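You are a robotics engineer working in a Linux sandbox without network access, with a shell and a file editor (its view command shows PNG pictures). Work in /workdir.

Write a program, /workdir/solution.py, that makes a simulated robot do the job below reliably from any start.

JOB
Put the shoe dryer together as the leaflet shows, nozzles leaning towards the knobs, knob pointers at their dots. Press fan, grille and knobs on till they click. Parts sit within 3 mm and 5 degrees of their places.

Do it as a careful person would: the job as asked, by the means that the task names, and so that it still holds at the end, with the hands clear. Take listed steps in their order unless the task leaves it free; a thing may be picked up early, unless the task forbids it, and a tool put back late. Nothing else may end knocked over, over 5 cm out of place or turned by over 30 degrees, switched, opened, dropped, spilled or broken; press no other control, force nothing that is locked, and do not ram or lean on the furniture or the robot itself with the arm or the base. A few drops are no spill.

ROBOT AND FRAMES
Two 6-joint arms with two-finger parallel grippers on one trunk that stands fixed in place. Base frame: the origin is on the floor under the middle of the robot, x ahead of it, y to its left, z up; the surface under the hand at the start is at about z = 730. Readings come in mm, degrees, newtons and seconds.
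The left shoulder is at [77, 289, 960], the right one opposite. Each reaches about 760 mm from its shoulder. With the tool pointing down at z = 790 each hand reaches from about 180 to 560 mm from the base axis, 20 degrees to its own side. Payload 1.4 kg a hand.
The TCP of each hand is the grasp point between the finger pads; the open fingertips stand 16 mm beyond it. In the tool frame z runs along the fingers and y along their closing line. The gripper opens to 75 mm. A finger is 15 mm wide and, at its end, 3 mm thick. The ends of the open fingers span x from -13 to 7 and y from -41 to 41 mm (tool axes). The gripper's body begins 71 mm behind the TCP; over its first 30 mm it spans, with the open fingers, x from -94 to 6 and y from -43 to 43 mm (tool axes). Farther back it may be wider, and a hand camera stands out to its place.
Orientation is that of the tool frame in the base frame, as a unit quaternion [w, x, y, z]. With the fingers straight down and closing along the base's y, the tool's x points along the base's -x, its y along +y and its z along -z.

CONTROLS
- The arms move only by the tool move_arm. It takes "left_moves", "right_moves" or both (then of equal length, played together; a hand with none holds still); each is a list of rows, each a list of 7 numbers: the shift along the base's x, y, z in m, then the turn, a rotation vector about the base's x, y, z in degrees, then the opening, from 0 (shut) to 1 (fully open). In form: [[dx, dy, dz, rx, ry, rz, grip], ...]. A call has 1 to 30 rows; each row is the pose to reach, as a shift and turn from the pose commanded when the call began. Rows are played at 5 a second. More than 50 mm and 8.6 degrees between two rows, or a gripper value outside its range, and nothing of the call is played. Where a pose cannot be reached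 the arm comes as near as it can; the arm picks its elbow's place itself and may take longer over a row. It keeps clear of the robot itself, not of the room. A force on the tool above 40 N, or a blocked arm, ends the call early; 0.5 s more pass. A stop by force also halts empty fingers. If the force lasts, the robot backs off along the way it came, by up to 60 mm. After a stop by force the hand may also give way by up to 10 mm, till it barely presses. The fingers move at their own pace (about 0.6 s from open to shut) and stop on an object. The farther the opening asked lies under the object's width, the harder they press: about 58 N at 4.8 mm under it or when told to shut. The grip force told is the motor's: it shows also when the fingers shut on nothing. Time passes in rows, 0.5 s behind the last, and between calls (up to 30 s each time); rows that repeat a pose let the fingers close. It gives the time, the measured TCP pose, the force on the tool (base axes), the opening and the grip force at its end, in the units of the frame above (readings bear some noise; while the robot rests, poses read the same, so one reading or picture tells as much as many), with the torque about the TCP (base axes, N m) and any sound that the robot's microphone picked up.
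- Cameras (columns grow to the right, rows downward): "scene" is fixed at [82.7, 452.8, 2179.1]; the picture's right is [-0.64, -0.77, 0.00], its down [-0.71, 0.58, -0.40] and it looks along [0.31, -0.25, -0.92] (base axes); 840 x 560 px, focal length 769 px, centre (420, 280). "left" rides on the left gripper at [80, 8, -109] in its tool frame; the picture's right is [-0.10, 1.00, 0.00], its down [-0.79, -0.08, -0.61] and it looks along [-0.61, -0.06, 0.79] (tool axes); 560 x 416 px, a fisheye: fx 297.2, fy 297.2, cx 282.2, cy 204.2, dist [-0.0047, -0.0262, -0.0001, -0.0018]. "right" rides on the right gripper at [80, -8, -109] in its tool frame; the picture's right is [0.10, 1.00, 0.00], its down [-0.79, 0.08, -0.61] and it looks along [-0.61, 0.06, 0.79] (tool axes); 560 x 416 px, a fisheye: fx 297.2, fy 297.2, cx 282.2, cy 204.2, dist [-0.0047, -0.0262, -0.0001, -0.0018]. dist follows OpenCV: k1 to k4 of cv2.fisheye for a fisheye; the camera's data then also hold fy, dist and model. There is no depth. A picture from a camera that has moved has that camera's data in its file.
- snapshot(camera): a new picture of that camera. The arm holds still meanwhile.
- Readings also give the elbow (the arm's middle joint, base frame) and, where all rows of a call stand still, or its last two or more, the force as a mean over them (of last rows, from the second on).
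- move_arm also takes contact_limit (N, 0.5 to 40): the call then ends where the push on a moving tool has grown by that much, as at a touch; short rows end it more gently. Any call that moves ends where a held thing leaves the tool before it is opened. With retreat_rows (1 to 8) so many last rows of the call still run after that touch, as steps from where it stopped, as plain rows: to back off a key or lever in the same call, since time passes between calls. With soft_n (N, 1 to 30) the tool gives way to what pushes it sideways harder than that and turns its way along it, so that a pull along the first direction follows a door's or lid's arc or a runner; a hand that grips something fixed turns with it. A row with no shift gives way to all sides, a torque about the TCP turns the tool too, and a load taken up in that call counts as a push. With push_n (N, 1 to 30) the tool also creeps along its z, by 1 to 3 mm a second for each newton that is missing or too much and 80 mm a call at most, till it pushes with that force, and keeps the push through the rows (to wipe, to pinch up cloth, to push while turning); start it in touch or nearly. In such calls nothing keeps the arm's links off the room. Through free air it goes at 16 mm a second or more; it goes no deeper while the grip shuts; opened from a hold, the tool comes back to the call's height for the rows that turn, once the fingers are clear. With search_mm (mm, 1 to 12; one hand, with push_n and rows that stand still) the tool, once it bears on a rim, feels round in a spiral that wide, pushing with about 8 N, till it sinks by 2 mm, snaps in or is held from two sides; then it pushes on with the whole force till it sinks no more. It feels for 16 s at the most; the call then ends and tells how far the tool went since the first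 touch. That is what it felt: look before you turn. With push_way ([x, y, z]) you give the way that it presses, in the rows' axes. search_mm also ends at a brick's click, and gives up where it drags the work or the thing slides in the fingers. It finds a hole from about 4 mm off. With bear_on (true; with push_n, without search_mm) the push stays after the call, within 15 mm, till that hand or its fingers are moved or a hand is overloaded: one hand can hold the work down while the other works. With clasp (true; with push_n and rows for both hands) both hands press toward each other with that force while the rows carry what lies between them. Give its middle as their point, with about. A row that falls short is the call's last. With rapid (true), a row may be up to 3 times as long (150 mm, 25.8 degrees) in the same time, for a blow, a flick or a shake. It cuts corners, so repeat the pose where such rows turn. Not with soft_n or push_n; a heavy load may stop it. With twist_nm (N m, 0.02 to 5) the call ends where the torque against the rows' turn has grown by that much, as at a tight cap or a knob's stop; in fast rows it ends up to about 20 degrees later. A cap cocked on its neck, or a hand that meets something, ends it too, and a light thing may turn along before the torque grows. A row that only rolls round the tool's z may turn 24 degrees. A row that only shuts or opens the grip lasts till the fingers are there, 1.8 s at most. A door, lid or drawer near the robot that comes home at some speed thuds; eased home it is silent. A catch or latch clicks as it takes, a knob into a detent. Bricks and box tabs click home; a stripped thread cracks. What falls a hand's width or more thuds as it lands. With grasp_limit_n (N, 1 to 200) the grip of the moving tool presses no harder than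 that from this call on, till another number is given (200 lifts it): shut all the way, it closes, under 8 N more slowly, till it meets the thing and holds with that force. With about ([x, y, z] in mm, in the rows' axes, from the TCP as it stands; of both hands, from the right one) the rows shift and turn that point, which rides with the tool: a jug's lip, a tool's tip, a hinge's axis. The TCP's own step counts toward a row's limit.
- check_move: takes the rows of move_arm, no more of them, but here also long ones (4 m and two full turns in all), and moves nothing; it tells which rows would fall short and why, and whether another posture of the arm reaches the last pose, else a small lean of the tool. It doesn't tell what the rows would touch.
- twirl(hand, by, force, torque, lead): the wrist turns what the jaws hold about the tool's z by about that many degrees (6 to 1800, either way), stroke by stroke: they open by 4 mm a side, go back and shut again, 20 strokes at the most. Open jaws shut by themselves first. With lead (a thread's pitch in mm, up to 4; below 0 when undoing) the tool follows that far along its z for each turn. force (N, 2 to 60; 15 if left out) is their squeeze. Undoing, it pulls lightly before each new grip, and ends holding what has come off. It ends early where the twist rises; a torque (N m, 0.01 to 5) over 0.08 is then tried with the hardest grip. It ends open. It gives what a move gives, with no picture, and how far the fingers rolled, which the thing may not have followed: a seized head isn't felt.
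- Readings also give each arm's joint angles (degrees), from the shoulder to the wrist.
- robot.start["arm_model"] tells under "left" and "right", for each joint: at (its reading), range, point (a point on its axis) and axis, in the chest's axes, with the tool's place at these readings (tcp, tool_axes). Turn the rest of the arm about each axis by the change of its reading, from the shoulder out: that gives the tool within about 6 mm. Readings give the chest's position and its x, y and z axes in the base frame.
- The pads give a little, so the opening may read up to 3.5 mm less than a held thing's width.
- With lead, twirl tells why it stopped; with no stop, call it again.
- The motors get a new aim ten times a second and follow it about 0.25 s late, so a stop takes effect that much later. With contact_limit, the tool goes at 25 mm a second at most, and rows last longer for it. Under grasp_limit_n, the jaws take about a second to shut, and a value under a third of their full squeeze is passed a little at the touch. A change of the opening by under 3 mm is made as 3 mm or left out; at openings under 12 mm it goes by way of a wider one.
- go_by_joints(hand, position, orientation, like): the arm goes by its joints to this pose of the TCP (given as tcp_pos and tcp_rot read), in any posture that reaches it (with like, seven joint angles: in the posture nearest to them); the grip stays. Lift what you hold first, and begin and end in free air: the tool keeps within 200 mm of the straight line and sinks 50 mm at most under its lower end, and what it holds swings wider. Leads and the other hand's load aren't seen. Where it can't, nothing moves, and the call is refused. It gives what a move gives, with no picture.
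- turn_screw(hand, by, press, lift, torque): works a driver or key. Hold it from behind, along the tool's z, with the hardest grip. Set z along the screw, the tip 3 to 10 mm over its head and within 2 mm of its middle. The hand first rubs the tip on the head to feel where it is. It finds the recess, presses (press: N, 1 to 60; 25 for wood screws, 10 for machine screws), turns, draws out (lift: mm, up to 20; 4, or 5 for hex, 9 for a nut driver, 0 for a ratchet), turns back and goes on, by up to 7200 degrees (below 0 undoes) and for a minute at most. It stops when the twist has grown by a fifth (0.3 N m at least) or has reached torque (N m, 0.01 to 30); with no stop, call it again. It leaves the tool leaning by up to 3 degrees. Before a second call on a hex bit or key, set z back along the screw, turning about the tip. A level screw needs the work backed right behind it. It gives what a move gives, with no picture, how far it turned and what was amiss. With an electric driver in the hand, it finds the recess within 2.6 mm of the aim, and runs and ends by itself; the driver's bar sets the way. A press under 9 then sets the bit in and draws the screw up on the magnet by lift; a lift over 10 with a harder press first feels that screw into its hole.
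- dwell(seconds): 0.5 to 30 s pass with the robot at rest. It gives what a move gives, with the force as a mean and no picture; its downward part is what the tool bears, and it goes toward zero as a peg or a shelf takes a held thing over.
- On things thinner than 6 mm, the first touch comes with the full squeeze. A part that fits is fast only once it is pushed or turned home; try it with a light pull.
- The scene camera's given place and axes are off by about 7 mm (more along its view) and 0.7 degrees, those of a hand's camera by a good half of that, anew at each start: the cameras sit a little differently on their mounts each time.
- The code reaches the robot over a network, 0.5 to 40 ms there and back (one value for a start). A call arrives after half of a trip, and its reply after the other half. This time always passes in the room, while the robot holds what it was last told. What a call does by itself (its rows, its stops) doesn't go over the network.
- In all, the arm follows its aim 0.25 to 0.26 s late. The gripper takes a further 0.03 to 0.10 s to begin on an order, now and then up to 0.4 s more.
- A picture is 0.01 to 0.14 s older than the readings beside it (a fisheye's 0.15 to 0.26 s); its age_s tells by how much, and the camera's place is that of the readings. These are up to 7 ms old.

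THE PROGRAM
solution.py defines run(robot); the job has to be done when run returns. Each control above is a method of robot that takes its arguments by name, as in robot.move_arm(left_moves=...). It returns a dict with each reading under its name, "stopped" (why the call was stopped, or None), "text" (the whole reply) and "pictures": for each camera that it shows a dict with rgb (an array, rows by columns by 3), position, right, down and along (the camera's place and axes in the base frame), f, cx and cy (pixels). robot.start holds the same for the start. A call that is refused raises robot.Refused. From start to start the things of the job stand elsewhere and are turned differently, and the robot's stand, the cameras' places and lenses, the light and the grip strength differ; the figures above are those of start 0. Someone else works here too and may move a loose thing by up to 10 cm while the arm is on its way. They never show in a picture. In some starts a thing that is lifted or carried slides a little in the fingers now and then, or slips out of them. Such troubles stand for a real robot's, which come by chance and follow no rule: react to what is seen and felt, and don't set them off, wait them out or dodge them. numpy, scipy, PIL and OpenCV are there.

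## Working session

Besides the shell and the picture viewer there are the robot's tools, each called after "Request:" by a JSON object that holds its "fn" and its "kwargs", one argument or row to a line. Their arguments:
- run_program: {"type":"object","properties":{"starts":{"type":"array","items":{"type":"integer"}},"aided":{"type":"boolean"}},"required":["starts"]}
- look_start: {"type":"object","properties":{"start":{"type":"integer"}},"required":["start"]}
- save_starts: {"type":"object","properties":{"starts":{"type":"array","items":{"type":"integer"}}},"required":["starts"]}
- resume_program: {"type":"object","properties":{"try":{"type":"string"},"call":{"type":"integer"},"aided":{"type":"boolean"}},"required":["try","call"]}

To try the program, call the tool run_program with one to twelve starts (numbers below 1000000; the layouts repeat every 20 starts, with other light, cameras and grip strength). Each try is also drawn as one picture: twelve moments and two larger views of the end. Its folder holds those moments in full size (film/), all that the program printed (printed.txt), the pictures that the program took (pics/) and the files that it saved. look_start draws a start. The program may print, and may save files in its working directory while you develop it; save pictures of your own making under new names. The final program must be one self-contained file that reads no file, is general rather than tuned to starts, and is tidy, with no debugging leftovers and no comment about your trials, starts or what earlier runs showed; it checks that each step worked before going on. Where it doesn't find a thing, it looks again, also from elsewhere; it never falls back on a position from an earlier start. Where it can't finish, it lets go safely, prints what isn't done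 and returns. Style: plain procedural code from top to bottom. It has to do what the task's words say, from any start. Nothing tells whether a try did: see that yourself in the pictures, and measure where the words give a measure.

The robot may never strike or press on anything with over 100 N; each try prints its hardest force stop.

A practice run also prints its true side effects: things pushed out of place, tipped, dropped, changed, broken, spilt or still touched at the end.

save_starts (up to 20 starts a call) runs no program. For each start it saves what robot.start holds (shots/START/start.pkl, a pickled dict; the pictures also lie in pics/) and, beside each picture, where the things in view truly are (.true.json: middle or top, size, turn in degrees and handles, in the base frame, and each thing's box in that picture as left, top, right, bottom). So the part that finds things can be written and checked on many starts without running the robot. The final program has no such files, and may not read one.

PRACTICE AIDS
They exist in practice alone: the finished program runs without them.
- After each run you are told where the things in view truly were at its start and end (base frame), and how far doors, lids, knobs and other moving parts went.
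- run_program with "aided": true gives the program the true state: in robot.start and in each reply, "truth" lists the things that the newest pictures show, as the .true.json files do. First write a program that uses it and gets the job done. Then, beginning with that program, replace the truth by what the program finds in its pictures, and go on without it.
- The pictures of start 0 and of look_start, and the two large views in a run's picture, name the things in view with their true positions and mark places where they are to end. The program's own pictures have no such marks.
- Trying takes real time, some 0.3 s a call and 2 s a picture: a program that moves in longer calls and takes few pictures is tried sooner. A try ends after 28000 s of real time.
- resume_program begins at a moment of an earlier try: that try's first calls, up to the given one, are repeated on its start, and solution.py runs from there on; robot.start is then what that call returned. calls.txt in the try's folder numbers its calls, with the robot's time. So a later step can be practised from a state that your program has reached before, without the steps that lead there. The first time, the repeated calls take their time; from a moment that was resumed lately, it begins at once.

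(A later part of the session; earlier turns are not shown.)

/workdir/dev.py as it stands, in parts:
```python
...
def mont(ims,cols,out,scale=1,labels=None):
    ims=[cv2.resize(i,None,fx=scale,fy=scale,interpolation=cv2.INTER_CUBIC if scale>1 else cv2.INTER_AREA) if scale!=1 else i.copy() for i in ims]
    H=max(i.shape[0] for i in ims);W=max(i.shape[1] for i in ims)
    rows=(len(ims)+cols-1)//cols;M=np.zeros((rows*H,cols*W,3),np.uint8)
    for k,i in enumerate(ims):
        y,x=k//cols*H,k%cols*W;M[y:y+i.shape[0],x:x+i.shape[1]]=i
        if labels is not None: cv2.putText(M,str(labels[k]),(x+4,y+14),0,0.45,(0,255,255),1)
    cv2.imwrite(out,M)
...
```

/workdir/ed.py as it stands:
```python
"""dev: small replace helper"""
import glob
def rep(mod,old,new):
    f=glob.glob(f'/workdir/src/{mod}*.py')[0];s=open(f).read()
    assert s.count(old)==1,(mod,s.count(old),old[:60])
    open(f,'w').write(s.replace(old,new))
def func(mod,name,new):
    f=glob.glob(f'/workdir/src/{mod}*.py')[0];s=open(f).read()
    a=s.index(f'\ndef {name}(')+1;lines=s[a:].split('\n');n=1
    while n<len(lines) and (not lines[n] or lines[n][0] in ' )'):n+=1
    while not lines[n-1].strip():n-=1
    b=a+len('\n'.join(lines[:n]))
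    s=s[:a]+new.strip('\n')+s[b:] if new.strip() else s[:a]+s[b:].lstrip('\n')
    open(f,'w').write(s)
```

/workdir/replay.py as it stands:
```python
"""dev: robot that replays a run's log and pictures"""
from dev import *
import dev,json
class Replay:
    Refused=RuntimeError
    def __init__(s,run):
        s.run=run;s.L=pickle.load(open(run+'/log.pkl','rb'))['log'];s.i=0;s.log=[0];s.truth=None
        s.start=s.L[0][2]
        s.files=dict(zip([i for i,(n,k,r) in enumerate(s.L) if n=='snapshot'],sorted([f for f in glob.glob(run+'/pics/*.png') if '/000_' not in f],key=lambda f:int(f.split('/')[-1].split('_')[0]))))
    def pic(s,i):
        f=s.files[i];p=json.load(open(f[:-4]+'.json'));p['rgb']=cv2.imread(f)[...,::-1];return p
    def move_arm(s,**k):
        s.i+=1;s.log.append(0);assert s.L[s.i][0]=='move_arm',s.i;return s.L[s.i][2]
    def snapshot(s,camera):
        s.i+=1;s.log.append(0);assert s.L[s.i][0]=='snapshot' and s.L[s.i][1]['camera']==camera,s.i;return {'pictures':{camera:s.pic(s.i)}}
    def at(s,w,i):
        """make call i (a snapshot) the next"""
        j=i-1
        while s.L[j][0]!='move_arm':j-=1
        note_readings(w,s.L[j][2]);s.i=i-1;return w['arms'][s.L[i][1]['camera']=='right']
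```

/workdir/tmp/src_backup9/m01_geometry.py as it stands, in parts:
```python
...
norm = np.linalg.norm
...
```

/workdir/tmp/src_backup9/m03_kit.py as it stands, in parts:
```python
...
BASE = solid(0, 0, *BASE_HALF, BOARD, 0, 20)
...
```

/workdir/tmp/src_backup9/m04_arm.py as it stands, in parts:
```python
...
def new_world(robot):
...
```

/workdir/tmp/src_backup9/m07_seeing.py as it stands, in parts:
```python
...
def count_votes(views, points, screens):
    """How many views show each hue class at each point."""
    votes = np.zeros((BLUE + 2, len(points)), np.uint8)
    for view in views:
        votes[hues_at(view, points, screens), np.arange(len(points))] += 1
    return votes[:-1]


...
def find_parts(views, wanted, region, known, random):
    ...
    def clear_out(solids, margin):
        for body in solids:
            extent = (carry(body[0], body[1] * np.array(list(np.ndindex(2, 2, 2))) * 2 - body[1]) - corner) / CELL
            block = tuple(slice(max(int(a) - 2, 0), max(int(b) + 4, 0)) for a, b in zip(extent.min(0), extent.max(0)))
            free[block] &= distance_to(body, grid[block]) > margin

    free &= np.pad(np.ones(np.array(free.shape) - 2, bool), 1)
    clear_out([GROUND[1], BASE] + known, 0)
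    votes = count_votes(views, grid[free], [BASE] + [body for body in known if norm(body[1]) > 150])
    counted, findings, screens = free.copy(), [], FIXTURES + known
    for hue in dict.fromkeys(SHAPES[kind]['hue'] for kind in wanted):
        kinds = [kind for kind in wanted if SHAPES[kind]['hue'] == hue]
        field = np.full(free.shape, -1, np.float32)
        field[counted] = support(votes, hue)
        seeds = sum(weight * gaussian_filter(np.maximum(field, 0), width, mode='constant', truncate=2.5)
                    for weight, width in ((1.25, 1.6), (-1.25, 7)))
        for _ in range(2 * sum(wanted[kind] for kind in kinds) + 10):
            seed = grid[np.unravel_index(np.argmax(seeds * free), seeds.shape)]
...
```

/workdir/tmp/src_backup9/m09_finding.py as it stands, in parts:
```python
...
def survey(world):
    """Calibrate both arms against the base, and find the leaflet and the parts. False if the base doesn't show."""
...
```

Request:
{"fn": "run_program", "kwargs": {
  "starts": [100,101,102,103,104,105,106,107,108,109]
}}

```text
start 100: the program ran to its end; ended at 1935 s after 827 calls; force stops 0; side effects: none; picture: runs/032_start100/film.png
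truly, at the start (base frame, mm): long duct middle [598.0, 379.0, 792.0], turned 178.0 degrees; dryer nozzle middle [701.0, -236.0, 749.0], turned -166.0 degrees; long duct middle [715.0, 108.0, 749.0], turned -178.0 degrees; dryer nozzle middle [533.0, -356.0, 784.0], turned -2.0 degrees; long duct middle [703.0, 57.0, 744.0], turned 63.0 degrees; dryer nozzle middle [451.0, -279.0, 784.0], turned -48.0 degrees; long duct middle [455.0, 334.0, 792.0], turned 98.0 degrees; dryer nozzle middle [466.0, -380.0, 784.0], turned 73.0 degrees; short duct middle [407.0, 231.0, 780.0], turned -44.0 degrees; charcoal cartridge middle [528.0, 337.0, 763.0], turned 179.0 degrees; short duct middle [311.0, 204.0, 780.0], turned -8.0 degrees; charcoal cartridge middle [633.0, 200.0, 752.0], turned -10.0 degrees; dust filter middle [353.0, -364.0, 748.0], turned 118.0 degrees; heat knob middle [340.0, 93.0, 750.0], turned -178.0 degrees; timer knob middle [332.0, -90.0, 750.0], turned 112.0 degrees; fan wheel middle [338.0, -236.0, 753.0], turned 59.0 degrees
truly, at the end (base frame, mm): long duct middle [548.0, -107.0, 832.0], turned 89.0 degrees; dryer nozzle middle [701.0, -236.0, 749.0], turned -166.0 degrees; long duct middle [703.0, 122.0, 746.0], turned 117.0 degrees; dryer nozzle middle [533.0, -356.0, 784.0], turned -2.0 degrees; long duct middle [670.0, -160.0, 744.0], turned 48.0 degrees; dryer nozzle middle [451.0, -279.0, 784.0], turned -47.0 degrees; long duct middle [548.0, 89.0, 832.0], turned 90.0 degrees; dryer nozzle middle [466.0, -380.0, 784.0], turned 73.0 degrees; short duct middle [407.0, 231.0, 780.0], turned -44.0 degrees; charcoal cartridge middle [516.0, 49.0, 793.0], turned 90.0 degrees; short duct middle [311.0, 204.0, 780.0], turned -8.0 degrees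; charcoal cartridge middle [516.0, -67.0, 793.0], turned -90.0 degrees; dust filter middle [520.0, -10.0, 796.0], turned 65.0 degrees; heat knob middle [442.0, 23.0, 808.0], turned -91.0 degrees; timer knob middle [442.0, -41.0, 808.0], turned -89.0 degrees; fan grille middle [520.0, -9.0, 808.0], turned 34.0 degrees
Not fitted: long duct, short duct, nozzle

start 101: the program ran to its end; ended at 1658 s after 964 calls; force stops 0; side effects: none; picture: runs/032_start101/film.png
truly, at the start (base frame, mm): long duct middle [544.0, 508.0, 744.0], turned -177.0 degrees; dryer nozzle middle [588.0, -165.0, 773.0], turned -135.0 degrees; long duct middle [403.0, 256.0, 793.0], turned -80.0 degrees; dryer nozzle middle [626.0, -246.0, 773.0], turned 14.0 degrees; long duct middle [592.0, 332.0, 781.0], turned 48.0 degrees; dryer nozzle middle [395.0, -173.0, 752.0], turned -163.0 degrees; long duct middle [377.0, 506.0, 744.0], turned 23.0 degrees; dryer nozzle middle [498.0, -331.0, 784.0], turned 51.0 degrees; short duct middle [489.0, 245.0, 781.0], turned -1.0 degrees; charcoal cartridge middle [260.0, 386.0, 763.0], turned -91.0 degrees; short duct middle [592.0, 146.0, 769.0], turned -139.0 degrees; charcoal cartridge middle [481.0, 315.0, 763.0], turned 12.0 degrees; dust filter middle [274.0, -279.0, 748.0], turned -120.0 degrees; heat knob middle [281.0, 128.0, 750.0], turned 23.0 degrees; timer knob middle [287.0, -43.0, 750.0], turned 137.0 degrees; fan wheel middle [497.0, -244.0, 753.0], turned 103.0 degrees
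truly, at the end (base frame, mm): long duct middle [498.0, 139.0, 832.0], turned 90.0 degrees; dryer nozzle middle [484.0, 140.0, 969.0], turned -89.0 degrees; long duct middle [400.0, 139.0, 832.0], turned -89.0 degrees; dryer nozzle middle [386.0, -57.0, 909.0], turned -90.0 degrees; long duct middle [400.0, -57.0, 832.0], turned -90.0 degrees; dryer nozzle middle [484.0, -58.0, 969.0], turned -90.0 degrees; long duct middle [498.0, -57.0, 832.0], turned -90.0 degrees; dryer nozzle middle [387.0, 140.0, 909.0], turned -90.0 degrees; short duct middle [498.0, -57.0, 905.0], turned 90.0 degrees; charcoal cartridge middle [466.0, -16.0, 793.0], turned 90.0 degrees; short duct middle [498.0, 139.0, 905.0], turned -89.0 degrees; charcoal cartridge middle [466.0, 100.0, 793.0], turned -90.0 degrees; dust filter middle [469.0, 41.0, 796.0], turned -142.0 degrees; heat knob middle [392.0, 73.0, 808.0], turned -90.0 degrees; timer knob middle [392.0, 9.0, 808.0], turned -91.0 degrees; fan grille middle [470.0, 41.0, 808.0], turned -180.0 degrees
The shoe dryer is put together.

start 102: the program ran to its end; ended at 2089 s after 1086 calls; force stops 0; side effects: none; picture: runs/032_start102/film.png
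truly, at the start (base frame, mm): long duct middle [452.0, 417.0, 744.0], turned 5.0 degrees; dryer nozzle middle [598.0, -280.0, 754.0], turned -89.0 degrees; long duct middle [574.0, 30.0, 744.0], turned 40.0 degrees; dryer nozzle middle [474.0, -399.0, 786.0], turned -90.0 degrees; long duct middle [542.0, -6.0, 781.0], turned 146.0 degrees; dryer nozzle middle [403.0, -339.0, 784.0], turned -75.0 degrees; long duct middle [280.0, 429.0, 744.0], turned 179.0 degrees; dryer nozzle middle [325.0, -379.0, 784.0], turned 175.0 degrees; short duct middle [276.0, -12.0, 780.0], turned -70.0 degrees; charcoal cartridge middle [261.0, 243.0, 763.0], turned -71.0 degrees; short duct middle [345.0, 211.0, 780.0], turned -58.0 degrees; charcoal cartridge middle [520.0, 127.0, 763.0], turned 20.0 degrees; dust filter middle [229.0, -399.0, 748.0], turned -98.0 degrees; heat knob middle [213.0, -5.0, 750.0], turned 149.0 degrees; timer knob middle [216.0, -90.0, 750.0], turned -160.0 degrees; fan wheel middle [247.0, -218.0, 753.0], turned -141.0 degrees
truly, at the end (base frame, mm): long duct middle [350.0, -157.0, 832.0], turned 90.0 degrees; dryer nozzle middle [434.0, 39.0, 969.0], turned -87.0 degrees; long duct middle [448.0, -157.0, 832.0], turned 91.0 degrees; dryer nozzle middle [337.0, 39.0, 909.0], turned -90.0 degrees; long duct middle [448.0, 39.0, 832.0], turned 91.0 degrees; dryer nozzle middle [336.0, -157.0, 909.0], turned -90.0 degrees; long duct middle [350.0, 39.0, 832.0], turned 90.0 degrees; dryer nozzle middle [435.0, -157.0, 969.0], turned -88.0 degrees; short duct middle [448.0, -157.0, 905.0], turned -89.0 degrees; charcoal cartridge middle [416.0, -1.0, 793.0], turned -90.0 degrees; short duct middle [448.0, 39.0, 905.0], turned -88.0 degrees;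 charcoal cartridge middle [416.0, -117.0, 793.0], turned -90.0 degrees; dust filter middle [421.0, -60.0, 796.0], turned 92.0 degrees; heat knob middle [342.0, -27.0, 808.0], turned -89.0 degrees; timer knob middle [342.0, -91.0, 808.0], turned -91.0 degrees; fan grille middle [420.0, -59.0, 808.0], turned -164.0 degrees
The shoe dryer is put together.

start 103: the program did not end by itself; ended at 140 s after 80 calls; force stops 0; side effects: none; picture: runs/032_start103/film.png
truly, at the start (base frame, mm): long duct middle [644.0, 387.0, 781.0], turned -16.0 degrees; dryer nozzle middle [543.0, -250.0, 784.0], turned 90.0 degrees; long duct middle [663.0, 309.0, 748.0], turned 132.0 degrees; dryer nozzle middle [618.0, -294.0, 784.0], turned 4.0 degrees; long duct middle [671.0, 175.0, 763.0], turned 82.0 degrees; dryer nozzle middle [467.0, -218.0, 784.0], turned 92.0 degrees; long duct middle [492.0, 469.0, 748.0], turned -100.0 degrees; dryer nozzle middle [456.0, -293.0, 784.0], turned 38.0 degrees; short duct middle [444.0, 222.0, 780.0], turned -171.0 degrees; charcoal cartridge middle [458.0, 328.0, 763.0], turned -15.0 degrees; short duct middle [535.0, 239.0, 781.0], turned -134.0 degrees; charcoal cartridge middle [316.0, 261.0, 763.0], turned -43.0 degrees; dust filter middle [344.0, -384.0, 748.0], turned 76.0 degrees; heat knob middle [328.0, 27.0, 750.0], turned -64.0 degrees; timer knob middle [290.0, -66.0, 742.0], turned 79.0 degrees; fan wheel middle [670.0, -204.0, 742.0], turned 83.0 degrees
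truly, at the end (base frame, mm): long duct middle [644.0, 387.0, 781.0], turned -16.0 degrees; dryer nozzle middle [543.0, -250.0, 784.0], turned 90.0 degrees; long duct middle [663.0, 309.0, 748.0], turned 132.0 degrees; dryer nozzle middle [618.0, -294.0, 784.0], turned 4.0 degrees; long duct middle [671.0, 175.0, 763.0], turned 82.0 degrees; dryer nozzle middle [467.0, -218.0, 784.0], turned 92.0 degrees; long duct middle [492.0, 469.0, 748.0], turned -100.0 degrees; dryer nozzle middle [456.0, -293.0, 784.0], turned 38.0 degrees; short duct middle [444.0, 222.0, 780.0], turned -171.0 degrees; charcoal cartridge middle [458.0, 328.0, 763.0], turned -15.0 degrees; short duct middle [535.0, 239.0, 781.0], turned -134.0 degrees; charcoal cartridge middle [316.0, 261.0, 763.0], turned -43.0 degrees; dust filter middle [344.0, -384.0, 748.0], turned 76.0 degrees; heat knob middle [328.0, 27.0, 750.0], turned -64.0 degrees; timer knob middle [290.0, -66.0, 742.0], turned 79.0 degrees; fan wheel middle [670.0, -204.0, 742.0], turned 83.0 degrees

start 104: the program ran to its end; ended at 1700 s after 892 calls; force stops 0; side effects: none; picture: runs/032_start104/film.png
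truly, at the start (base frame, mm): long duct middle [608.0, 430.0, 781.0], turned 87.0 degrees; dryer nozzle middle [524.0, -174.0, 786.0], turned -90.0 degrees; long duct middle [528.0, 311.0, 794.0], turned -90.0 degrees; dryer nozzle middle [550.0, -239.0, 784.0], turned -68.0 degrees; long duct middle [659.0, 69.0, 748.0], turned 22.0 degrees; dryer nozzle middle [351.0, -177.0, 784.0], turned 24.0 degrees; long duct middle [382.0, 360.0, 792.0], turned 111.0 degrees; dryer nozzle middle [429.0, -299.0, 786.0], turned -90.0 degrees; short duct middle [314.0, 92.0, 780.0], turned -96.0 degrees; charcoal cartridge middle [281.0, 371.0, 763.0], turned 156.0 degrees; short duct middle [608.0, 324.0, 769.0], turned -105.0 degrees; charcoal cartridge middle [609.0, 262.0, 752.0], turned -133.0 degrees; dust filter middle [258.0, -288.0, 748.0], turned 134.0 degrees; heat knob middle [230.0, 124.0, 742.0], turned -94.0 degrees; timer knob middle [268.0, -72.0, 750.0], turned -160.0 degrees; fan wheel middle [256.0, -167.0, 753.0], turned 6.0 degrees
truly, at the end (base frame, mm): dryer nozzle middle [485.0, 139.0, 969.0], turned -88.0 degrees; long duct middle [498.0, 139.0, 832.0], turned -90.0 degrees; dryer nozzle middle [484.0, -58.0, 969.0], turned -90.0 degrees; long duct middle [400.0, -57.0, 832.0], turned 90.0 degrees; dryer nozzle middle [386.0, -57.0, 909.0], turned -90.0 degrees; long duct middle [498.0, -57.0, 832.0], turned 90.0 degrees; dryer nozzle middle [386.0, 139.0, 909.0], turned -91.0 degrees; short duct middle [497.0, -58.0, 905.0], turned -90.0 degrees; charcoal cartridge middle [466.0, 99.0, 793.0], turned 90.0 degrees; short duct middle [498.0, 139.0, 905.0], turned -88.0 degrees; charcoal cartridge middle [466.0, -17.0, 793.0], turned 90.0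 degrees; dust filter middle [469.0, 40.0, 796.0], turned -147.0 degrees; heat knob middle [392.0, 73.0, 808.0], turned -90.0 degrees; timer knob middle [392.0, 9.0, 808.0], turned -89.0 degrees; fan grille middle [470.0, 41.0, 808.0], turned -125.0 degrees
The shoe dryer is put together.

start 105: the program ran to its end; ended at 1528 s after 853 calls; force stops 0; side effects: none; picture: runs/032_start105/film.png
truly, at the start (base frame, mm): long duct middle [463.0, 429.0, 792.0], turned 1.0 degrees; dryer nozzle middle [524.0, -104.0, 784.0], turned 86.0 degrees; long duct middle [313.0, 227.0, 792.0], turned -56.0 degrees; dryer nozzle middle [617.0, -242.0, 741.0], turned 105.0 degrees; long duct middle [559.0, 149.0, 781.0], turned 81.0 degrees; dryer nozzle middle [409.0, -227.0, 784.0], turned 172.0 degrees; long duct middle [330.0, 526.0, 748.0], turned -116.0 degrees; dryer nozzle middle [380.0, -299.0, 786.0], turned -90.0 degrees; short duct middle [348.0, 295.0, 780.0], turned -167.0 degrees; charcoal cartridge middle [215.0, 415.0, 763.0], turned 162.0 degrees; short duct middle [541.0, 301.0, 769.0], turned -6.0 degrees; charcoal cartridge middle [438.0, 209.0, 763.0], turned -155.0 degrees; dust filter middle [273.0, -325.0, 748.0], turned 173.0 degrees; heat knob middle [283.0, 83.0, 750.0], turned 160.0 degrees; timer knob middle [217.0, -16.0, 750.0], turned -119.0 degrees; fan wheel middle [214.0, -196.0, 753.0], turned 21.0 degrees
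truly, at the end (base frame, mm): long duct middle [350.0, 139.0, 832.0], turned -90.0 degrees; dryer nozzle middle [435.0, 139.0, 969.0], turned -89.0 degrees; long duct middle [448.0, 139.0, 832.0], turned -90.0 degrees; dryer nozzle middle [336.0, 139.0, 909.0], turned -90.0 degrees; long duct middle [350.0, -57.0, 832.0], turned 90.0 degrees; dryer nozzle middle [337.0, -58.0, 909.0], turned -90.0 degrees; long duct middle [448.0, -57.0, 832.0], turned -90.0 degrees; dryer nozzle middle [433.0, -57.0, 969.0], turned -90.0 degrees; short duct middle [447.0, -57.0, 905.0], turned -90.0 degrees; charcoal cartridge middle [416.0, 99.0, 793.0], turned 90.0 degrees; short duct middle [448.0, 139.0, 905.0], turned -89.0 degrees; charcoal cartridge middle [416.0, -17.0, 793.0], turned -90.0 degrees; dust filter middle [420.0, 40.0, 796.0], turned 67.0 degrees; heat knob middle [342.0, 73.0, 808.0], turned -87.0 degrees; timer knob middle [342.0, 9.0, 808.0], turned -90.0 degrees; fan grille middle [420.0, 41.0, 808.0], turned 9.0 degrees
The shoe dryer is put together.

start 106: the program did not end by itself; ended at 125 s after 78 calls; force stops 0; side effects: none; picture: runs/032_start106/film.png
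truly, at the start (base frame, mm): long duct middle [579.0, 466.0, 748.0], turned 118.0 degrees; dryer nozzle middle [662.0, -221.0, 773.0], turned -125.0 degrees; long duct middle [578.0, 261.0, 794.0], turned -90.0 degrees; dryer nozzle middle [648.0, -335.0, 773.0], turned 179.0 degrees; long duct middle [322.0, 273.0, 792.0], turned 50.0 degrees; dryer nozzle middle [480.0, -271.0, 784.0], turned 175.0 degrees; long duct middle [386.0, 380.0, 792.0], turned 125.0 degrees; dryer nozzle middle [530.0, -386.0, 784.0], turned -12.0 degrees; short duct middle [642.0, 197.0, 769.0], turned 15.0 degrees; charcoal cartridge middle [329.0, 375.0, 763.0], turned -28.0 degrees; short duct middle [659.0, 34.0, 769.0], turned 38.0 degrees; charcoal cartridge middle [429.0, 203.0, 763.0], turned -14.0 degrees; dust filter middle [354.0, -382.0, 748.0], turned -80.0 degrees; heat knob middle [307.0, 57.0, 750.0], turned -79.0 degrees; timer knob middle [336.0, -136.0, 750.0], turned 64.0 degrees; fan wheel middle [378.0, -209.0, 753.0], turned -90.0 degrees
truly, at the end (base frame, mm): long duct middle [579.0, 466.0, 748.0], turned 118.0 degrees; dryer nozzle middle [662.0, -221.0, 773.0], turned -125.0 degrees; long duct middle [578.0, 261.0, 794.0], turned -90.0 degrees; dryer nozzle middle [648.0, -335.0, 773.0], turned 179.0 degrees; long duct middle [322.0, 273.0, 792.0], turned 50.0 degrees; dryer nozzle middle [480.0, -271.0, 784.0], turned 175.0 degrees; long duct middle [386.0, 380.0, 792.0], turned 125.0 degrees; dryer nozzle middle [530.0, -386.0, 784.0], turned -12.0 degrees; short duct middle [642.0, 197.0, 769.0], turned 15.0 degrees; charcoal cartridge middle [329.0, 375.0, 763.0], turned -28.0 degrees; short duct middle [659.0, 34.0, 769.0], turned 38.0 degrees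; charcoal cartridge middle [429.0, 203.0, 763.0], turned -14.0 degrees; dust filter middle [354.0, -382.0, 748.0], turned -80.0 degrees; heat knob middle [307.0, 57.0, 750.0], turned -79.0 degrees; timer knob middle [336.0, -136.0, 750.0], turned 64.0 degrees; fan wheel middle [378.0, -209.0, 753.0], turned -90.0 degrees

start 107: the program ran to its end; ended at 2408 s after 1304 calls; force stops 0; side effects: none; picture: runs/032_start107/film.png
truly, at the start (base frame, mm): long duct middle [593.0, 399.0, 781.0], turned 96.0 degrees; dryer nozzle middle [610.0, -157.0, 773.0], turned 147.0 degrees; long duct middle [401.0, 284.0, 793.0], turned 19.0 degrees; dryer nozzle middle [530.0, -312.0, 747.0], turned 91.0 degrees; long duct middle [282.0, 137.0, 792.0], turned -157.0 degrees; dryer nozzle middle [430.0, -124.0, 786.0], turned -90.0 degrees; long duct middle [379.0, 470.0, 792.0], turned 71.0 degrees; dryer nozzle middle [430.0, -249.0, 786.0], turned -90.0 degrees; short duct middle [486.0, 345.0, 781.0], turned 130.0 degrees; charcoal cartridge middle [386.0, 414.0, 763.0], turned 111.0 degrees; short duct middle [642.0, 125.0, 748.0], turned 169.0 degrees; charcoal cartridge middle [380.0, 340.0, 763.0], turned 176.0 degrees; dust filter middle [349.0, -288.0, 748.0], turned -5.0 degrees; heat knob middle [337.0, 206.0, 750.0], turned 73.0 degrees; timer knob middle [339.0, 39.0, 750.0], turned -173.0 degrees; fan wheel middle [605.0, -7.0, 742.0], turned -131.0 degrees
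truly, at the end (base frame, mm): long duct middle [498.0, -7.0, 832.0], turned 90.0 degrees; dryer nozzle middle [386.0, 190.0, 909.0], turned -90.0 degrees; long duct middle [400.0, -7.0, 832.0], turned -90.0 degrees; dryer nozzle middle [386.0, -7.0, 909.0], turned -90.0 degrees; long duct middle [498.0, 189.0, 832.0], turned -90.0 degrees; dryer nozzle middle [484.0, 189.0, 969.0], turned -90.0 degrees; long duct middle [400.0, 189.0, 832.0], turned 90.0 degrees; dryer nozzle middle [485.0, -7.0, 969.0], turned -90.0 degrees; short duct middle [497.0, 189.0, 905.0], turned 90.0 degrees; charcoal cartridge middle [466.0, 149.0, 793.0], turned 90.0 degrees; short duct middle [498.0, -7.0, 905.0], turned 90.0 degrees; charcoal cartridge middle [466.0, 34.0, 793.0], turned -90.0 degrees; dust filter middle [469.0, 91.0, 796.0], turned 58.0 degrees; heat knob middle [392.0, 123.0, 808.0], turned -88.0 degrees; timer knob middle [392.0, 59.0, 808.0], turned -91.0 degrees; fan grille middle [470.0, 91.0, 808.0], turned 95.0 degrees
The shoe dryer is put together.

start 108: the program ran to its end; ended at 1593 s after 894 calls; force stops 0; side effects: none; picture: runs/032_start108/film.png
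truly, at the start (base frame, mm): long duct middle [573.0, 364.0, 754.0], turned -85.0 degrees; dryer nozzle middle [560.0, -163.0, 773.0], turned -148.0 degrees; long duct middle [552.0, 202.0, 781.0], turned 126.0 degrees; dryer nozzle middle [517.0, -279.0, 761.0], turned -87.0 degrees; long duct middle [351.0, 212.0, 792.0], turned 92.0 degrees; dryer nozzle middle [375.0, -238.0, 784.0], turned 71.0 degrees; long duct middle [287.0, 510.0, 748.0], turned 58.0 degrees; dryer nozzle middle [418.0, -319.0, 784.0], turned -89.0 degrees; short duct middle [604.0, 76.0, 744.0], turned 66.0 degrees; charcoal cartridge middle [328.0, 401.0, 763.0], turned 44.0 degrees; short duct middle [330.0, 309.0, 780.0], turned -91.0 degrees; charcoal cartridge middle [258.0, 316.0, 763.0], turned -164.0 degrees; dust filter middle [254.0, -337.0, 748.0], turned -62.0 degrees; heat knob middle [285.0, 84.0, 750.0], turned -95.0 degrees; timer knob middle [267.0, -77.0, 750.0], turned -57.0 degrees; fan wheel middle [307.0, -149.0, 753.0], turned -117.0 degrees
truly, at the end (base frame, mm): long duct middle [448.0, -57.0, 832.0], turned -90.0 degrees; dryer nozzle middle [435.0, 140.0, 969.0], turned -89.0 degrees; long duct middle [448.0, 139.0, 832.0], turned 90.0 degrees; dryer nozzle middle [337.0, -57.0, 909.0], turned -90.0 degrees; long duct middle [350.0, 139.0, 832.0], turned 90.0 degrees; dryer nozzle middle [336.0, 139.0, 909.0], turned -90.0 degrees; long duct middle [350.0, -57.0, 832.0], turned 90.0 degrees; dryer nozzle middle [434.0, -57.0, 969.0], turned -90.0 degrees; short duct middle [447.0, -57.0, 905.0], turned 90.0 degrees; charcoal cartridge middle [416.0, -17.0, 793.0], turned -90.0 degrees; short duct middle [448.0, 140.0, 905.0], turned -89.0 degrees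; charcoal cartridge middle [416.0, 99.0, 793.0], turned -90.0 degrees; dust filter middle [420.0, 41.0, 796.0], turned -178.0 degrees; heat knob middle [342.0, 73.0, 808.0], turned -90.0 degrees; timer knob middle [342.0, 9.0, 808.0], turned -92.0 degrees; fan grille middle [420.0, 41.0, 808.0], turned -13.0 degrees
The shoe dryer is put together.

start 109: the program ran to its end; ended at 1537 s after 894 calls; force stops 0; side effects: none; picture: runs/032_start109/film.png
truly, at the start (base frame, mm): long duct middle [695.0, 509.0, 748.0], turned 56.0 degrees; dryer nozzle middle [690.0, -134.0, 741.0], turned 102.0 degrees; long duct middle [617.0, 323.0, 792.0], turned 126.0 degrees; dryer nozzle middle [578.0, -276.0, 786.0], turned 177.0 degrees; long duct middle [539.0, 283.0, 793.0], turned -84.0 degrees; dryer nozzle middle [541.0, -159.0, 784.0], turned -78.0 degrees; long duct middle [402.0, 511.0, 744.0], turned 90.0 degrees; dryer nozzle middle [455.0, -199.0, 784.0], turned -2.0 degrees; short duct middle [619.0, 177.0, 780.0], turned 117.0 degrees; charcoal cartridge middle [347.0, 418.0, 763.0], turned 153.0 degrees; short duct middle [380.0, 170.0, 780.0], turned 139.0 degrees; charcoal cartridge middle [538.0, 363.0, 763.0], turned 164.0 degrees; dust filter middle [363.0, -287.0, 748.0], turned 173.0 degrees; heat knob middle [310.0, 130.0, 750.0], turned -159.0 degrees; timer knob middle [313.0, 12.0, 750.0], turned -75.0 degrees; fan wheel middle [359.0, -88.0, 753.0], turned 75.0 degrees
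truly, at the end (base frame, mm): long duct middle [450.0, -7.0, 832.0], turned -90.0 degrees; dryer nozzle middle [535.0, 189.0, 969.0], turned -89.0 degrees; long duct middle [548.0, 189.0, 832.0], turned 90.0 degrees; dryer nozzle middle [437.0, 189.0, 909.0], turned -90.0 degrees; long duct middle [450.0, 189.0, 832.0], turned -90.0 degrees; dryer nozzle middle [437.0, -7.0, 909.0], turned -90.0 degrees; long duct middle [548.0, -7.0, 832.0], turned -90.0 degrees; dryer nozzle middle [534.0, -7.0, 969.0], turned -89.0 degrees; short duct middle [549.0, 189.0, 905.0], turned 90.0 degrees; charcoal cartridge middle [515.0, 150.0, 793.0], turned -90.0 degrees; short duct middle [548.0, -7.0, 905.0], turned 91.0 degrees; charcoal cartridge middle [516.0, 33.0, 793.0], turned 89.0 degrees; dust filter middle [520.0, 92.0, 796.0], turned -123.0 degrees; heat knob middle [442.0, 123.0, 808.0], turned -90.0 degrees; timer knob middle [442.0, 59.0, 808.0], turned -89.0 degrees; fan grille middle [520.0, 91.0, 808.0], turned -45.0 degrees
The shoe dryer is put together.
```

```bash
cd /workdir; for s in 103 106 100; do echo == $s; ls runs/032_start$s; cat runs/032_start$s/printed.txt | tail -30; tail -3 runs/032_start$s/calls.txt | cut -c1-300; done
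```

```text
== 103
calls.txt
film
film.png
pics
printed.txt
solution.py
78 136.7 s snapshot
79 140.1 s move_arm
80 140.1 s snapshot
== 106
calls.txt
film
film.png
pics
printed.txt
solution.py
76 122.8 s snapshot
77 125.4 s move_arm
78 125.4 s snapshot
== 100
calls.txt
film
film.png
pics
printed.txt
solution.py
Not fitted: long duct, short duct, nozzle
825 1929.4 s move_arm
826 1929.4 s snapshot
827 1934.9 s move_arm
```

```bash
cd /workdir && dmesg 2>/dev/null | tail; cat /sys/fs/cgroup/memory.events /sys/fs/cgroup/memory.max /sys/fs/cgroup/memory.peak 2>/dev/null; free -m; nproc; ls -la --time-style=full-iso runs/032_start10*/calls.txt runs/032_start10*/solution.py; ls -la --time-style=full-iso runs/032_start103/pics | tail -4;  ls -la --time-style=full-iso runs/032_start106/pics | tail -4; ls -la --time-style=full-iso runs/032_start103/pics | head -6; df -h /workdir | tail -1
```

```text
               total        used        free      shared  buff/cache   available
Mem:            3984         346        3504          13         370        3638
Swap:              0           0           0
2
-rw-r--r-- 1 agent agent  17657 1970-01-01 00:00:00.000000000 +0000 runs/032_start100/calls.txt
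-rw-r--r-- 1 agent agent 128412 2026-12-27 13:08:05.012727877 +0000 runs/032_start100/solution.py
-rw-r--r-- 1 agent agent  20460 1970-01-01 00:00:00.000000000 +0000 runs/032_start101/calls.txt
-rw-r--r-- 1 agent agent 128412 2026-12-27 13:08:06.474672183 +0000 runs/032_start101/solution.py
-rw-r--r-- 1 agent agent  23289 1970-01-01 00:00:00.000000000 +0000 runs/032_start102/calls.txt
-rw-r--r-- 1 agent agent 128412 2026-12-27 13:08:06.939540345 +0000 runs/032_start102/solution.py
-rw-r--r-- 1 agent agent   1534 1970-01-01 00:00:00.000000000 +0000 runs/032_start103/calls.txt
-rw-r--r-- 1 agent agent 128412 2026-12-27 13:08:35.715830178 +0000 runs/032_start103/solution.py
-rw-r--r-- 1 agent agent  18939 1970-01-01 00:00:00.000000000 +0000 runs/032_start104/calls.txt
-rw-r--r-- 1 agent agent 128412 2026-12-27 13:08:58.750665064 +0000 runs/032_start104/solution.py
-rw-r--r-- 1 agent agent  18019 1970-01-01 00:00:00.000000000 +0000 runs/032_start105/calls.txt
-rw-r--r-- 1 agent agent 128412 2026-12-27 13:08:59.717208285 +0000 runs/032_start105/solution.py
-rw-r--r-- 1 agent agent   1491 1970-01-01 00:00:00.000000000 +0000 runs/032_start106/calls.txt
-rw-r--r-- 1 agent agent 128412 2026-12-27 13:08:36.406771682 +0000 runs/032_start106/solution.py
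-rw-r--r-- 1 agent agent  28290 1970-01-01 00:00:00.000000000 +0000 runs/032_start107/calls.txt
-rw-r--r-- 1 agent agent 128412 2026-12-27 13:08:36.347221749 +0000 runs/032_start107/solution.py
-rw-r--r-- 1 agent agent  18948 1970-01-01 00:00:00.000000000 +0000 runs/032_start108/calls.txt
-rw-r--r-- 1 agent agent 128412 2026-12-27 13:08:06.827979616 +0000 runs/032_start108/solution.py
-rw-r--r-- 1 agent agent  18883 1970-01-01 00:00:00.000000000 +0000 runs/032_start109/calls.txt
-rw-r--r-- 1 agent agent 128412 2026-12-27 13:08:36.178217099 +0000 runs/032_start109/solution.py
-rw-r--r-- 1 agent agent    276 1970-01-01 00:00:00.000000000 +0000 097_right.json
-rw-r--r-- 1 agent agent 334902 1970-01-01 00:00:00.000000000 +0000 097_right.png
-rw-r--r-- 1 agent agent    277 1970-01-01 00:00:00.000000000 +0000 099_right.json
-rw-r--r-- 1 agent agent 365193 1970-01-01 00:00:00.000000000 +0000 099_right.png
-rw-r--r-- 1 agent agent    279 1970-01-01 00:00:00.000000000 +0000 094_left.json
-rw-r--r-- 1 agent agent 346651 1970-01-01 00:00:00.000000000 +0000 094_left.png
-rw-r--r-- 1 agent agent    275 1970-01-01 00:00:00.000000000 +0000 096_left.json
-rw-r--r-- 1 agent agent 321973 1970-01-01 00:00:00.000000000 +0000 096_left.png
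total 13884
drwxr-xr-x 2 agent agent   4096 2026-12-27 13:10:55.236098690 +0000 .
drwxr-xr-x 4 agent agent   4096 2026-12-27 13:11:32.092109464 +0000 ..
-rw-r--r-- 1 agent agent    276 1970-01-01 00:00:00.000000000 +0000 000_left.json
-rw-r--r-- 1 agent agent 338189 1970-01-01 00:00:00.000000000 +0000 000_left.png
-rw-r--r-- 1 agent agent    275 1970-01-01 00:00:00.000000000 +0000 000_right.json
/dev/vda        252G   13G   69G  16% /
```

View /workdir/runs/032_start100/film.png

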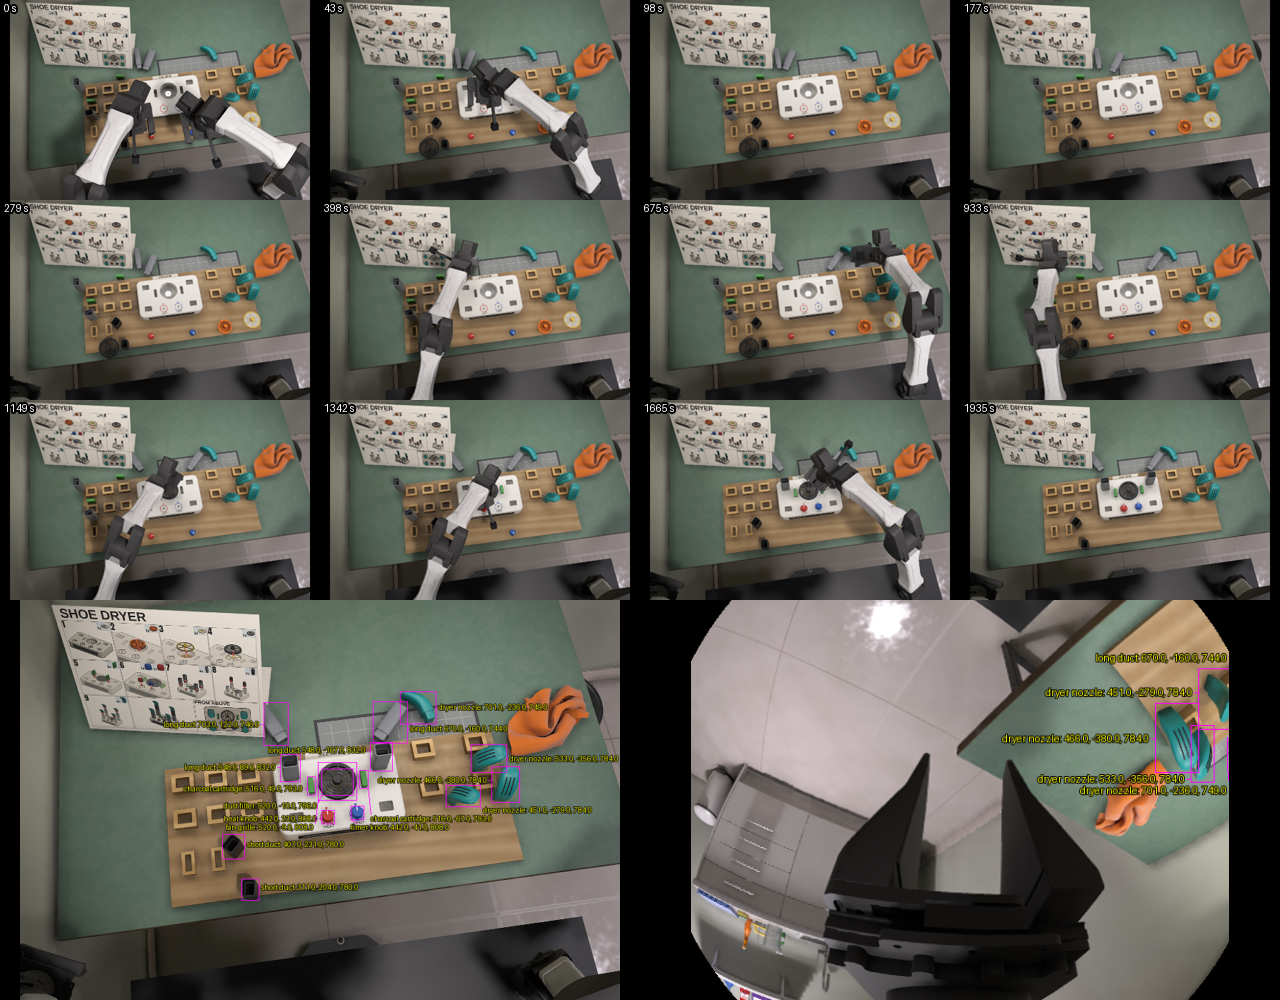

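```bash
cd /workdir && cat > tmp/e73.py <<'EOF'
from ed import *
rep('m07',"""    votes = count_votes(views, grid[free], [BASE] + [body for body in known if norm(body[1]) > 150])
""","""    large = [BASE] + [body for body in known if norm(body[1]) > 150]
    votes = np.hstack([count_votes(views, points, large) for points in np.array_split(grid[free], 40)])
""")
EOF
PYTHONPATH=. python3 tmp/e73.py; time python3 t81.py 031_start62 | grep -v count_votes
```

```text
py now 10 peak 10
libs now 90 peak 90
import now 104 peak 111
log now 129 peak 131
find_kit now 165 peak 186
find_kit now 150 peak 187
views_of_area now 234 peak 234
find_leaflet now 301 peak 301
diverged 81
plan nozzle now 247 peak 429
plan duct now 247 peak 429
plan slide now 277 peak 429
{'fan wheel': 504, 'dust filter': 504, 'grille': 504, 'heat knob': 1392, 'timer knob': 1392, 'cartridge': 2592, 'long duct': 2882, 'short duct': 2658, 'nozzle': 1656}
real	6m59.509s
user	6m38.688s
sys	0m17.233s
```

Request:
{"fn": "run_program", "kwargs": {
  "starts": [100,120,112,103],
  "aided": true
}}

```text
start 100: the program ran to its end; ended at 2173 s after 1083 calls; force stops 0; side effects: none; picture: runs/033_start100/film.png
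truly, at the start (base frame, mm): long duct middle [598.0, 379.0, 792.0], turned 178.0 degrees; dryer nozzle middle [701.0, -236.0, 749.0], turned -166.0 degrees; long duct middle [715.0, 108.0, 749.0], turned -178.0 degrees; dryer nozzle middle [533.0, -356.0, 784.0], turned -2.0 degrees; long duct middle [703.0, 57.0, 744.0], turned 63.0 degrees; dryer nozzle middle [451.0, -279.0, 784.0], turned -48.0 degrees; long duct middle [455.0, 334.0, 792.0], turned 98.0 degrees; dryer nozzle middle [466.0, -380.0, 784.0], turned 73.0 degrees; short duct middle [407.0, 231.0, 780.0], turned -44.0 degrees; charcoal cartridge middle [528.0, 337.0, 763.0], turned 179.0 degrees; short duct middle [311.0, 204.0, 780.0], turned -8.0 degrees; charcoal cartridge middle [633.0, 200.0, 752.0], turned -10.0 degrees; dust filter middle [353.0, -364.0, 748.0], turned 118.0 degrees; heat knob middle [340.0, 93.0, 750.0], turned -178.0 degrees; timer knob middle [332.0, -90.0, 750.0], turned 112.0 degrees; fan wheel middle [338.0, -236.0, 753.0], turned 59.0 degrees
truly, at the end (base frame, mm): long duct middle [450.0, 89.0, 832.0], turned 90.0 degrees; dryer nozzle middle [436.0, 89.0, 909.0], turned -89.0 degrees; long duct middle [548.0, -107.0, 832.0], turned -90.0 degrees; dryer nozzle middle [436.0, -107.0, 909.0], turned -90.0 degrees; long duct middle [450.0, -107.0, 832.0], turned 90.0 degrees; dryer nozzle middle [534.0, -107.0, 969.0], turned -91.0 degrees; long duct middle [548.0, 89.0, 832.0], turned 91.0 degrees; dryer nozzle middle [534.0, 88.0, 969.0], turned -89.0 degrees; short duct middle [548.0, 89.0, 905.0], turned -89.0 degrees; charcoal cartridge middle [516.0, 49.0, 793.0], turned 91.0 degrees; short duct middle [548.0, -107.0, 905.0], turned -90.0 degrees;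 charcoal cartridge middle [516.0, -67.0, 793.0], turned -90.0 degrees; dust filter middle [520.0, -9.0, 796.0], turned -149.0 degrees; heat knob middle [442.0, 23.0, 808.0], turned -90.0 degrees; timer knob middle [442.0, -41.0, 808.0], turned -91.0 degrees; fan grille middle [520.0, -9.0, 808.0], turned 33.0 degrees
The shoe dryer is put together.
1084 calls 1509 s

start 120: the program ran to its end; ended at 3329 s after 1891 calls; force stops 0; side effects: none; picture: runs/033_start120/film.png
truly, at the start (base frame, mm): long duct middle [598.0, 379.0, 792.0], turned 178.0 degrees; dryer nozzle middle [701.0, -235.0, 749.0], turned -166.0 degrees; long duct middle [715.0, 108.0, 749.0], turned -178.0 degrees; dryer nozzle middle [533.0, -355.0, 784.0], turned -2.0 degrees; long duct middle [703.0, 57.0, 744.0], turned 63.0 degrees; dryer nozzle middle [451.0, -279.0, 784.0], turned -47.0 degrees; long duct middle [455.0, 334.0, 792.0], turned 98.0 degrees; dryer nozzle middle [466.0, -380.0, 784.0], turned 73.0 degrees; short duct middle [407.0, 231.0, 780.0], turned -44.0 degrees; charcoal cartridge middle [528.0, 337.0, 763.0], turned 179.0 degrees; short duct middle [311.0, 204.0, 780.0], turned -8.0 degrees; charcoal cartridge middle [633.0, 200.0, 752.0], turned -9.0 degrees; dust filter middle [353.0, -364.0, 748.0], turned 118.0 degrees; heat knob middle [340.0, 93.0, 750.0], turned -178.0 degrees; timer knob middle [332.0, -90.0, 750.0], turned 112.0 degrees; fan wheel middle [338.0, -236.0, 753.0], turned 60.0 degrees
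truly, at the end (base frame, mm): long duct middle [446.0, 90.0, 832.0], turned 91.0 degrees; dryer nozzle middle [565.0, 337.0, 786.0], turned -92.0 degrees; long duct middle [547.0, -105.0, 832.0], turned -89.0 degrees; dryer nozzle middle [533.0, -355.0, 784.0], turned -2.0 degrees; long duct middle [450.0, -107.0, 832.0], turned 90.0 degrees; dryer nozzle middle [451.0, -279.0, 784.0], turned -47.0 degrees; long duct middle [544.0, 91.0, 832.0], turned 92.0 degrees; dryer nozzle middle [530.0, 90.0, 969.0], turned -86.0 degrees; short duct middle [544.0, 91.0, 905.0], turned -86.0 degrees; charcoal cartridge middle [513.0, 51.0, 793.0], turned 91.0 degrees; short duct middle [547.0, -105.0, 905.0], turned -89.0 degrees; charcoal cartridge middle [515.0, -65.0, 793.0], turned -89.0 degrees; dust filter middle [517.0, -7.0, 796.0], turned 100.0 degrees; heat knob middle [439.0, 23.0, 808.0], turned -90.0 degrees; timer knob middle [441.0, -41.0, 808.0], turned -89.0 degrees; fan grille middle [518.0, -7.0, 808.0], turned 24.0 degrees
Not fitted: nozzle
1892 calls 2473 s

start 112: the program ran to its end; ended at 20 s after 9 calls; force stops 0; side effects: none; picture: runs/033_start112/film.png
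truly, at the start (base frame, mm): long duct middle [559.0, 275.0, 782.0], turned 75.0 degrees; dryer nozzle middle [723.0, -249.0, 773.0], turned 86.0 degrees; long duct middle [594.0, 203.0, 769.0], turned 147.0 degrees; dryer nozzle middle [795.0, -378.0, 754.0], turned -124.0 degrees; long duct middle [720.0, -14.0, 781.0], turned -113.0 degrees; dryer nozzle middle [564.0, -248.0, 786.0], turned -1.0 degrees; long duct middle [494.0, 424.0, 748.0], turned -126.0 degrees; dryer nozzle middle [527.0, -356.0, 784.0], turned 29.0 degrees; short duct middle [735.0, 39.0, 744.0], turned -103.0 degrees; charcoal cartridge middle [494.0, 248.0, 763.0], turned -93.0 degrees; short duct middle [753.0, 167.0, 744.0], turned 47.0 degrees; charcoal cartridge middle [389.0, 208.0, 763.0], turned -70.0 degrees; dust filter middle [368.0, -427.0, 748.0], turned 43.0 degrees; heat knob middle [393.0, 29.0, 750.0], turned 83.0 degrees; timer knob middle [416.0, -143.0, 750.0], turned -2.0 degrees; fan wheel middle [410.0, -217.0, 753.0], turned 161.0 degrees
truly, at the end (base frame, mm): long duct middle [559.0, 275.0, 782.0], turned 75.0 degrees; dryer nozzle middle [723.0, -249.0, 773.0], turned 86.0 degrees; long duct middle [594.0, 203.0, 769.0], turned 147.0 degrees; dryer nozzle middle [795.0, -378.0, 754.0], turned -124.0 degrees; long duct middle [720.0, -14.0, 781.0], turned -113.0 degrees; dryer nozzle middle [564.0, -248.0, 786.0], turned -1.0 degrees; long duct middle [494.0, 424.0, 748.0], turned -126.0 degrees; dryer nozzle middle [527.0, -356.0, 784.0], turned 29.0 degrees; short duct middle [735.0, 39.0, 744.0], turned -103.0 degrees; charcoal cartridge middle [494.0, 248.0, 763.0], turned -93.0 degrees; short duct middle [753.0, 167.0, 744.0], turned 47.0 degrees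; charcoal cartridge middle [389.0, 208.0, 763.0], turned -70.0 degrees; dust filter middle [368.0, -427.0, 748.0], turned 43.0 degrees; heat knob middle [393.0, 29.0, 750.0], turned 83.0 degrees; timer knob middle [416.0, -143.0, 750.0], turned -2.0 degrees; fan wheel middle [410.0, -217.0, 753.0], turned 161.0 degrees
Not fitted: fan wheel, dust filter, grille, cartridge, heat knob, timer knob, long duct, short duct, nozzle
10 calls 11 s

start 103: the program ran to its end; ended at 2633 s after 1446 calls; force stops 0; side effects: none; picture: runs/033_start103/film.png
truly, at the start (base frame, mm): long duct middle [644.0, 387.0, 781.0], turned -16.0 degrees; dryer nozzle middle [543.0, -250.0, 784.0], turned 90.0 degrees; long duct middle [663.0, 309.0, 748.0], turned 132.0 degrees; dryer nozzle middle [618.0, -294.0, 784.0], turned 4.0 degrees; long duct middle [671.0, 175.0, 763.0], turned 82.0 degrees; dryer nozzle middle [467.0, -218.0, 784.0], turned 92.0 degrees; long duct middle [492.0, 469.0, 748.0], turned -100.0 degrees; dryer nozzle middle [456.0, -293.0, 784.0], turned 38.0 degrees; short duct middle [444.0, 222.0, 780.0], turned -171.0 degrees; charcoal cartridge middle [458.0, 328.0, 763.0], turned -15.0 degrees; short duct middle [535.0, 239.0, 781.0], turned -134.0 degrees; charcoal cartridge middle [316.0, 261.0, 763.0], turned -43.0 degrees; dust filter middle [344.0, -384.0, 748.0], turned 76.0 degrees; heat knob middle [328.0, 27.0, 750.0], turned -64.0 degrees; timer knob middle [290.0, -66.0, 742.0], turned 79.0 degrees; fan wheel middle [670.0, -204.0, 742.0], turned 83.0 degrees
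truly, at the end (base frame, mm): long duct middle [450.0, 89.0, 832.0], turned -90.0 degrees; dryer nozzle middle [436.0, 90.0, 909.0], turned -91.0 degrees; long duct middle [548.0, -107.0, 832.0], turned 90.0 degrees; dryer nozzle middle [534.0, 90.0, 969.0], turned -90.0 degrees; long duct middle [450.0, -107.0, 832.0], turned 90.0 degrees; dryer nozzle middle [437.0, -107.0, 909.0], turned -90.0 degrees; long duct middle [548.0, 90.0, 832.0], turned 90.0 degrees; dryer nozzle middle [534.0, -107.0, 969.0], turned -90.0 degrees; short duct middle [548.0, 90.0, 905.0], turned -91.0 degrees; charcoal cartridge middle [516.0, -67.0, 793.0], turned -90.0 degrees; short duct middle [547.0, -107.0, 905.0], turned -90.0 degrees; charcoal cartridge middle [516.0, 50.0, 793.0], turned -90.0 degrees; dust filter middle [520.0, -9.0, 796.0], turned 140.0 degrees; heat knob middle [442.0, 23.0, 808.0], turned -91.0 degrees; timer knob middle [442.0, -41.0, 808.0], turned -89.0 degrees; fan grille middle [520.0, -9.0, 808.0], turned -16.0 degrees
The shoe dryer is put together.
1447 calls 2021 s
```

```bash
cd /workdir; cat runs/033_start112/calls.txt; ls runs/033_start112/pics; cat > t82.py <<'EOF'
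from replay import *
r=Replay('runs/'+sys.argv[1])
def wrap(name):
    f=getattr(dev,name)
    def g(*a,**k):
        x=f(*a,**k)
        if name=='find_base':print(name,x[1],x[0][:3,3],a[0]['pose'][:3,3])
        elif name=='fit_camera':print(name,x[1:],a[0]['pose'][:3,3])
        else:print(name,x)
        return x
    setattr(dev,name,g)
for n in('find_base','fit_camera','follow'):wrap(n)
dev.note=lambda *a:print(a[0],a[2:])
w=dev.new_world(r);w['t0']=0
try:print(dev.survey(w))
except (AssertionError,IndexError) as e:print('diverged',e)
fs=sorted(glob.glob(r.run+'/pics/*.png'))[:9]
mont([cv2.imread(f) for f in fs],3,'tmp/v.png',0.7,[f.split('/')[-1] for f in fs])
EOF
python3 t82.py 033_start112
```

```text
1 3.4 s move_arm
2 6.5 s move_arm
3 10.8 s move_arm
4 10.9 s snapshot
5 13.2 s move_arm
6 13.2 s snapshot
7 15.6 s move_arm
8 15.7 s snapshot
9 20.1 s move_arm
000_left.json
000_left.png
000_right.json
000_right.png
000_scene.json
000_scene.png
005_left.json
005_left.png
008_left.json
008_left.png
010_left.json
010_left.png
follow True
follow True
follow True
find_base 0.5506953597068787 [-240.1   118.62  231.96] [-177.5    8.6  259.8]
fit_camera (119, np.float64(0.23196881091617932)) [-245.6    97.48  243.58]
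follow True
find_base 0.4748375415802002 [-265.13  315.37  271.7 ] [-176.4  137.   255.4]
fit_camera (44, np.float64(0.0841300191204589)) [-260.8   313.39  277.34]
follow True
find_base 0.41185304522514343 [-349.79  130.37  243.77] [-281.5    8.6  258.4]
False
```

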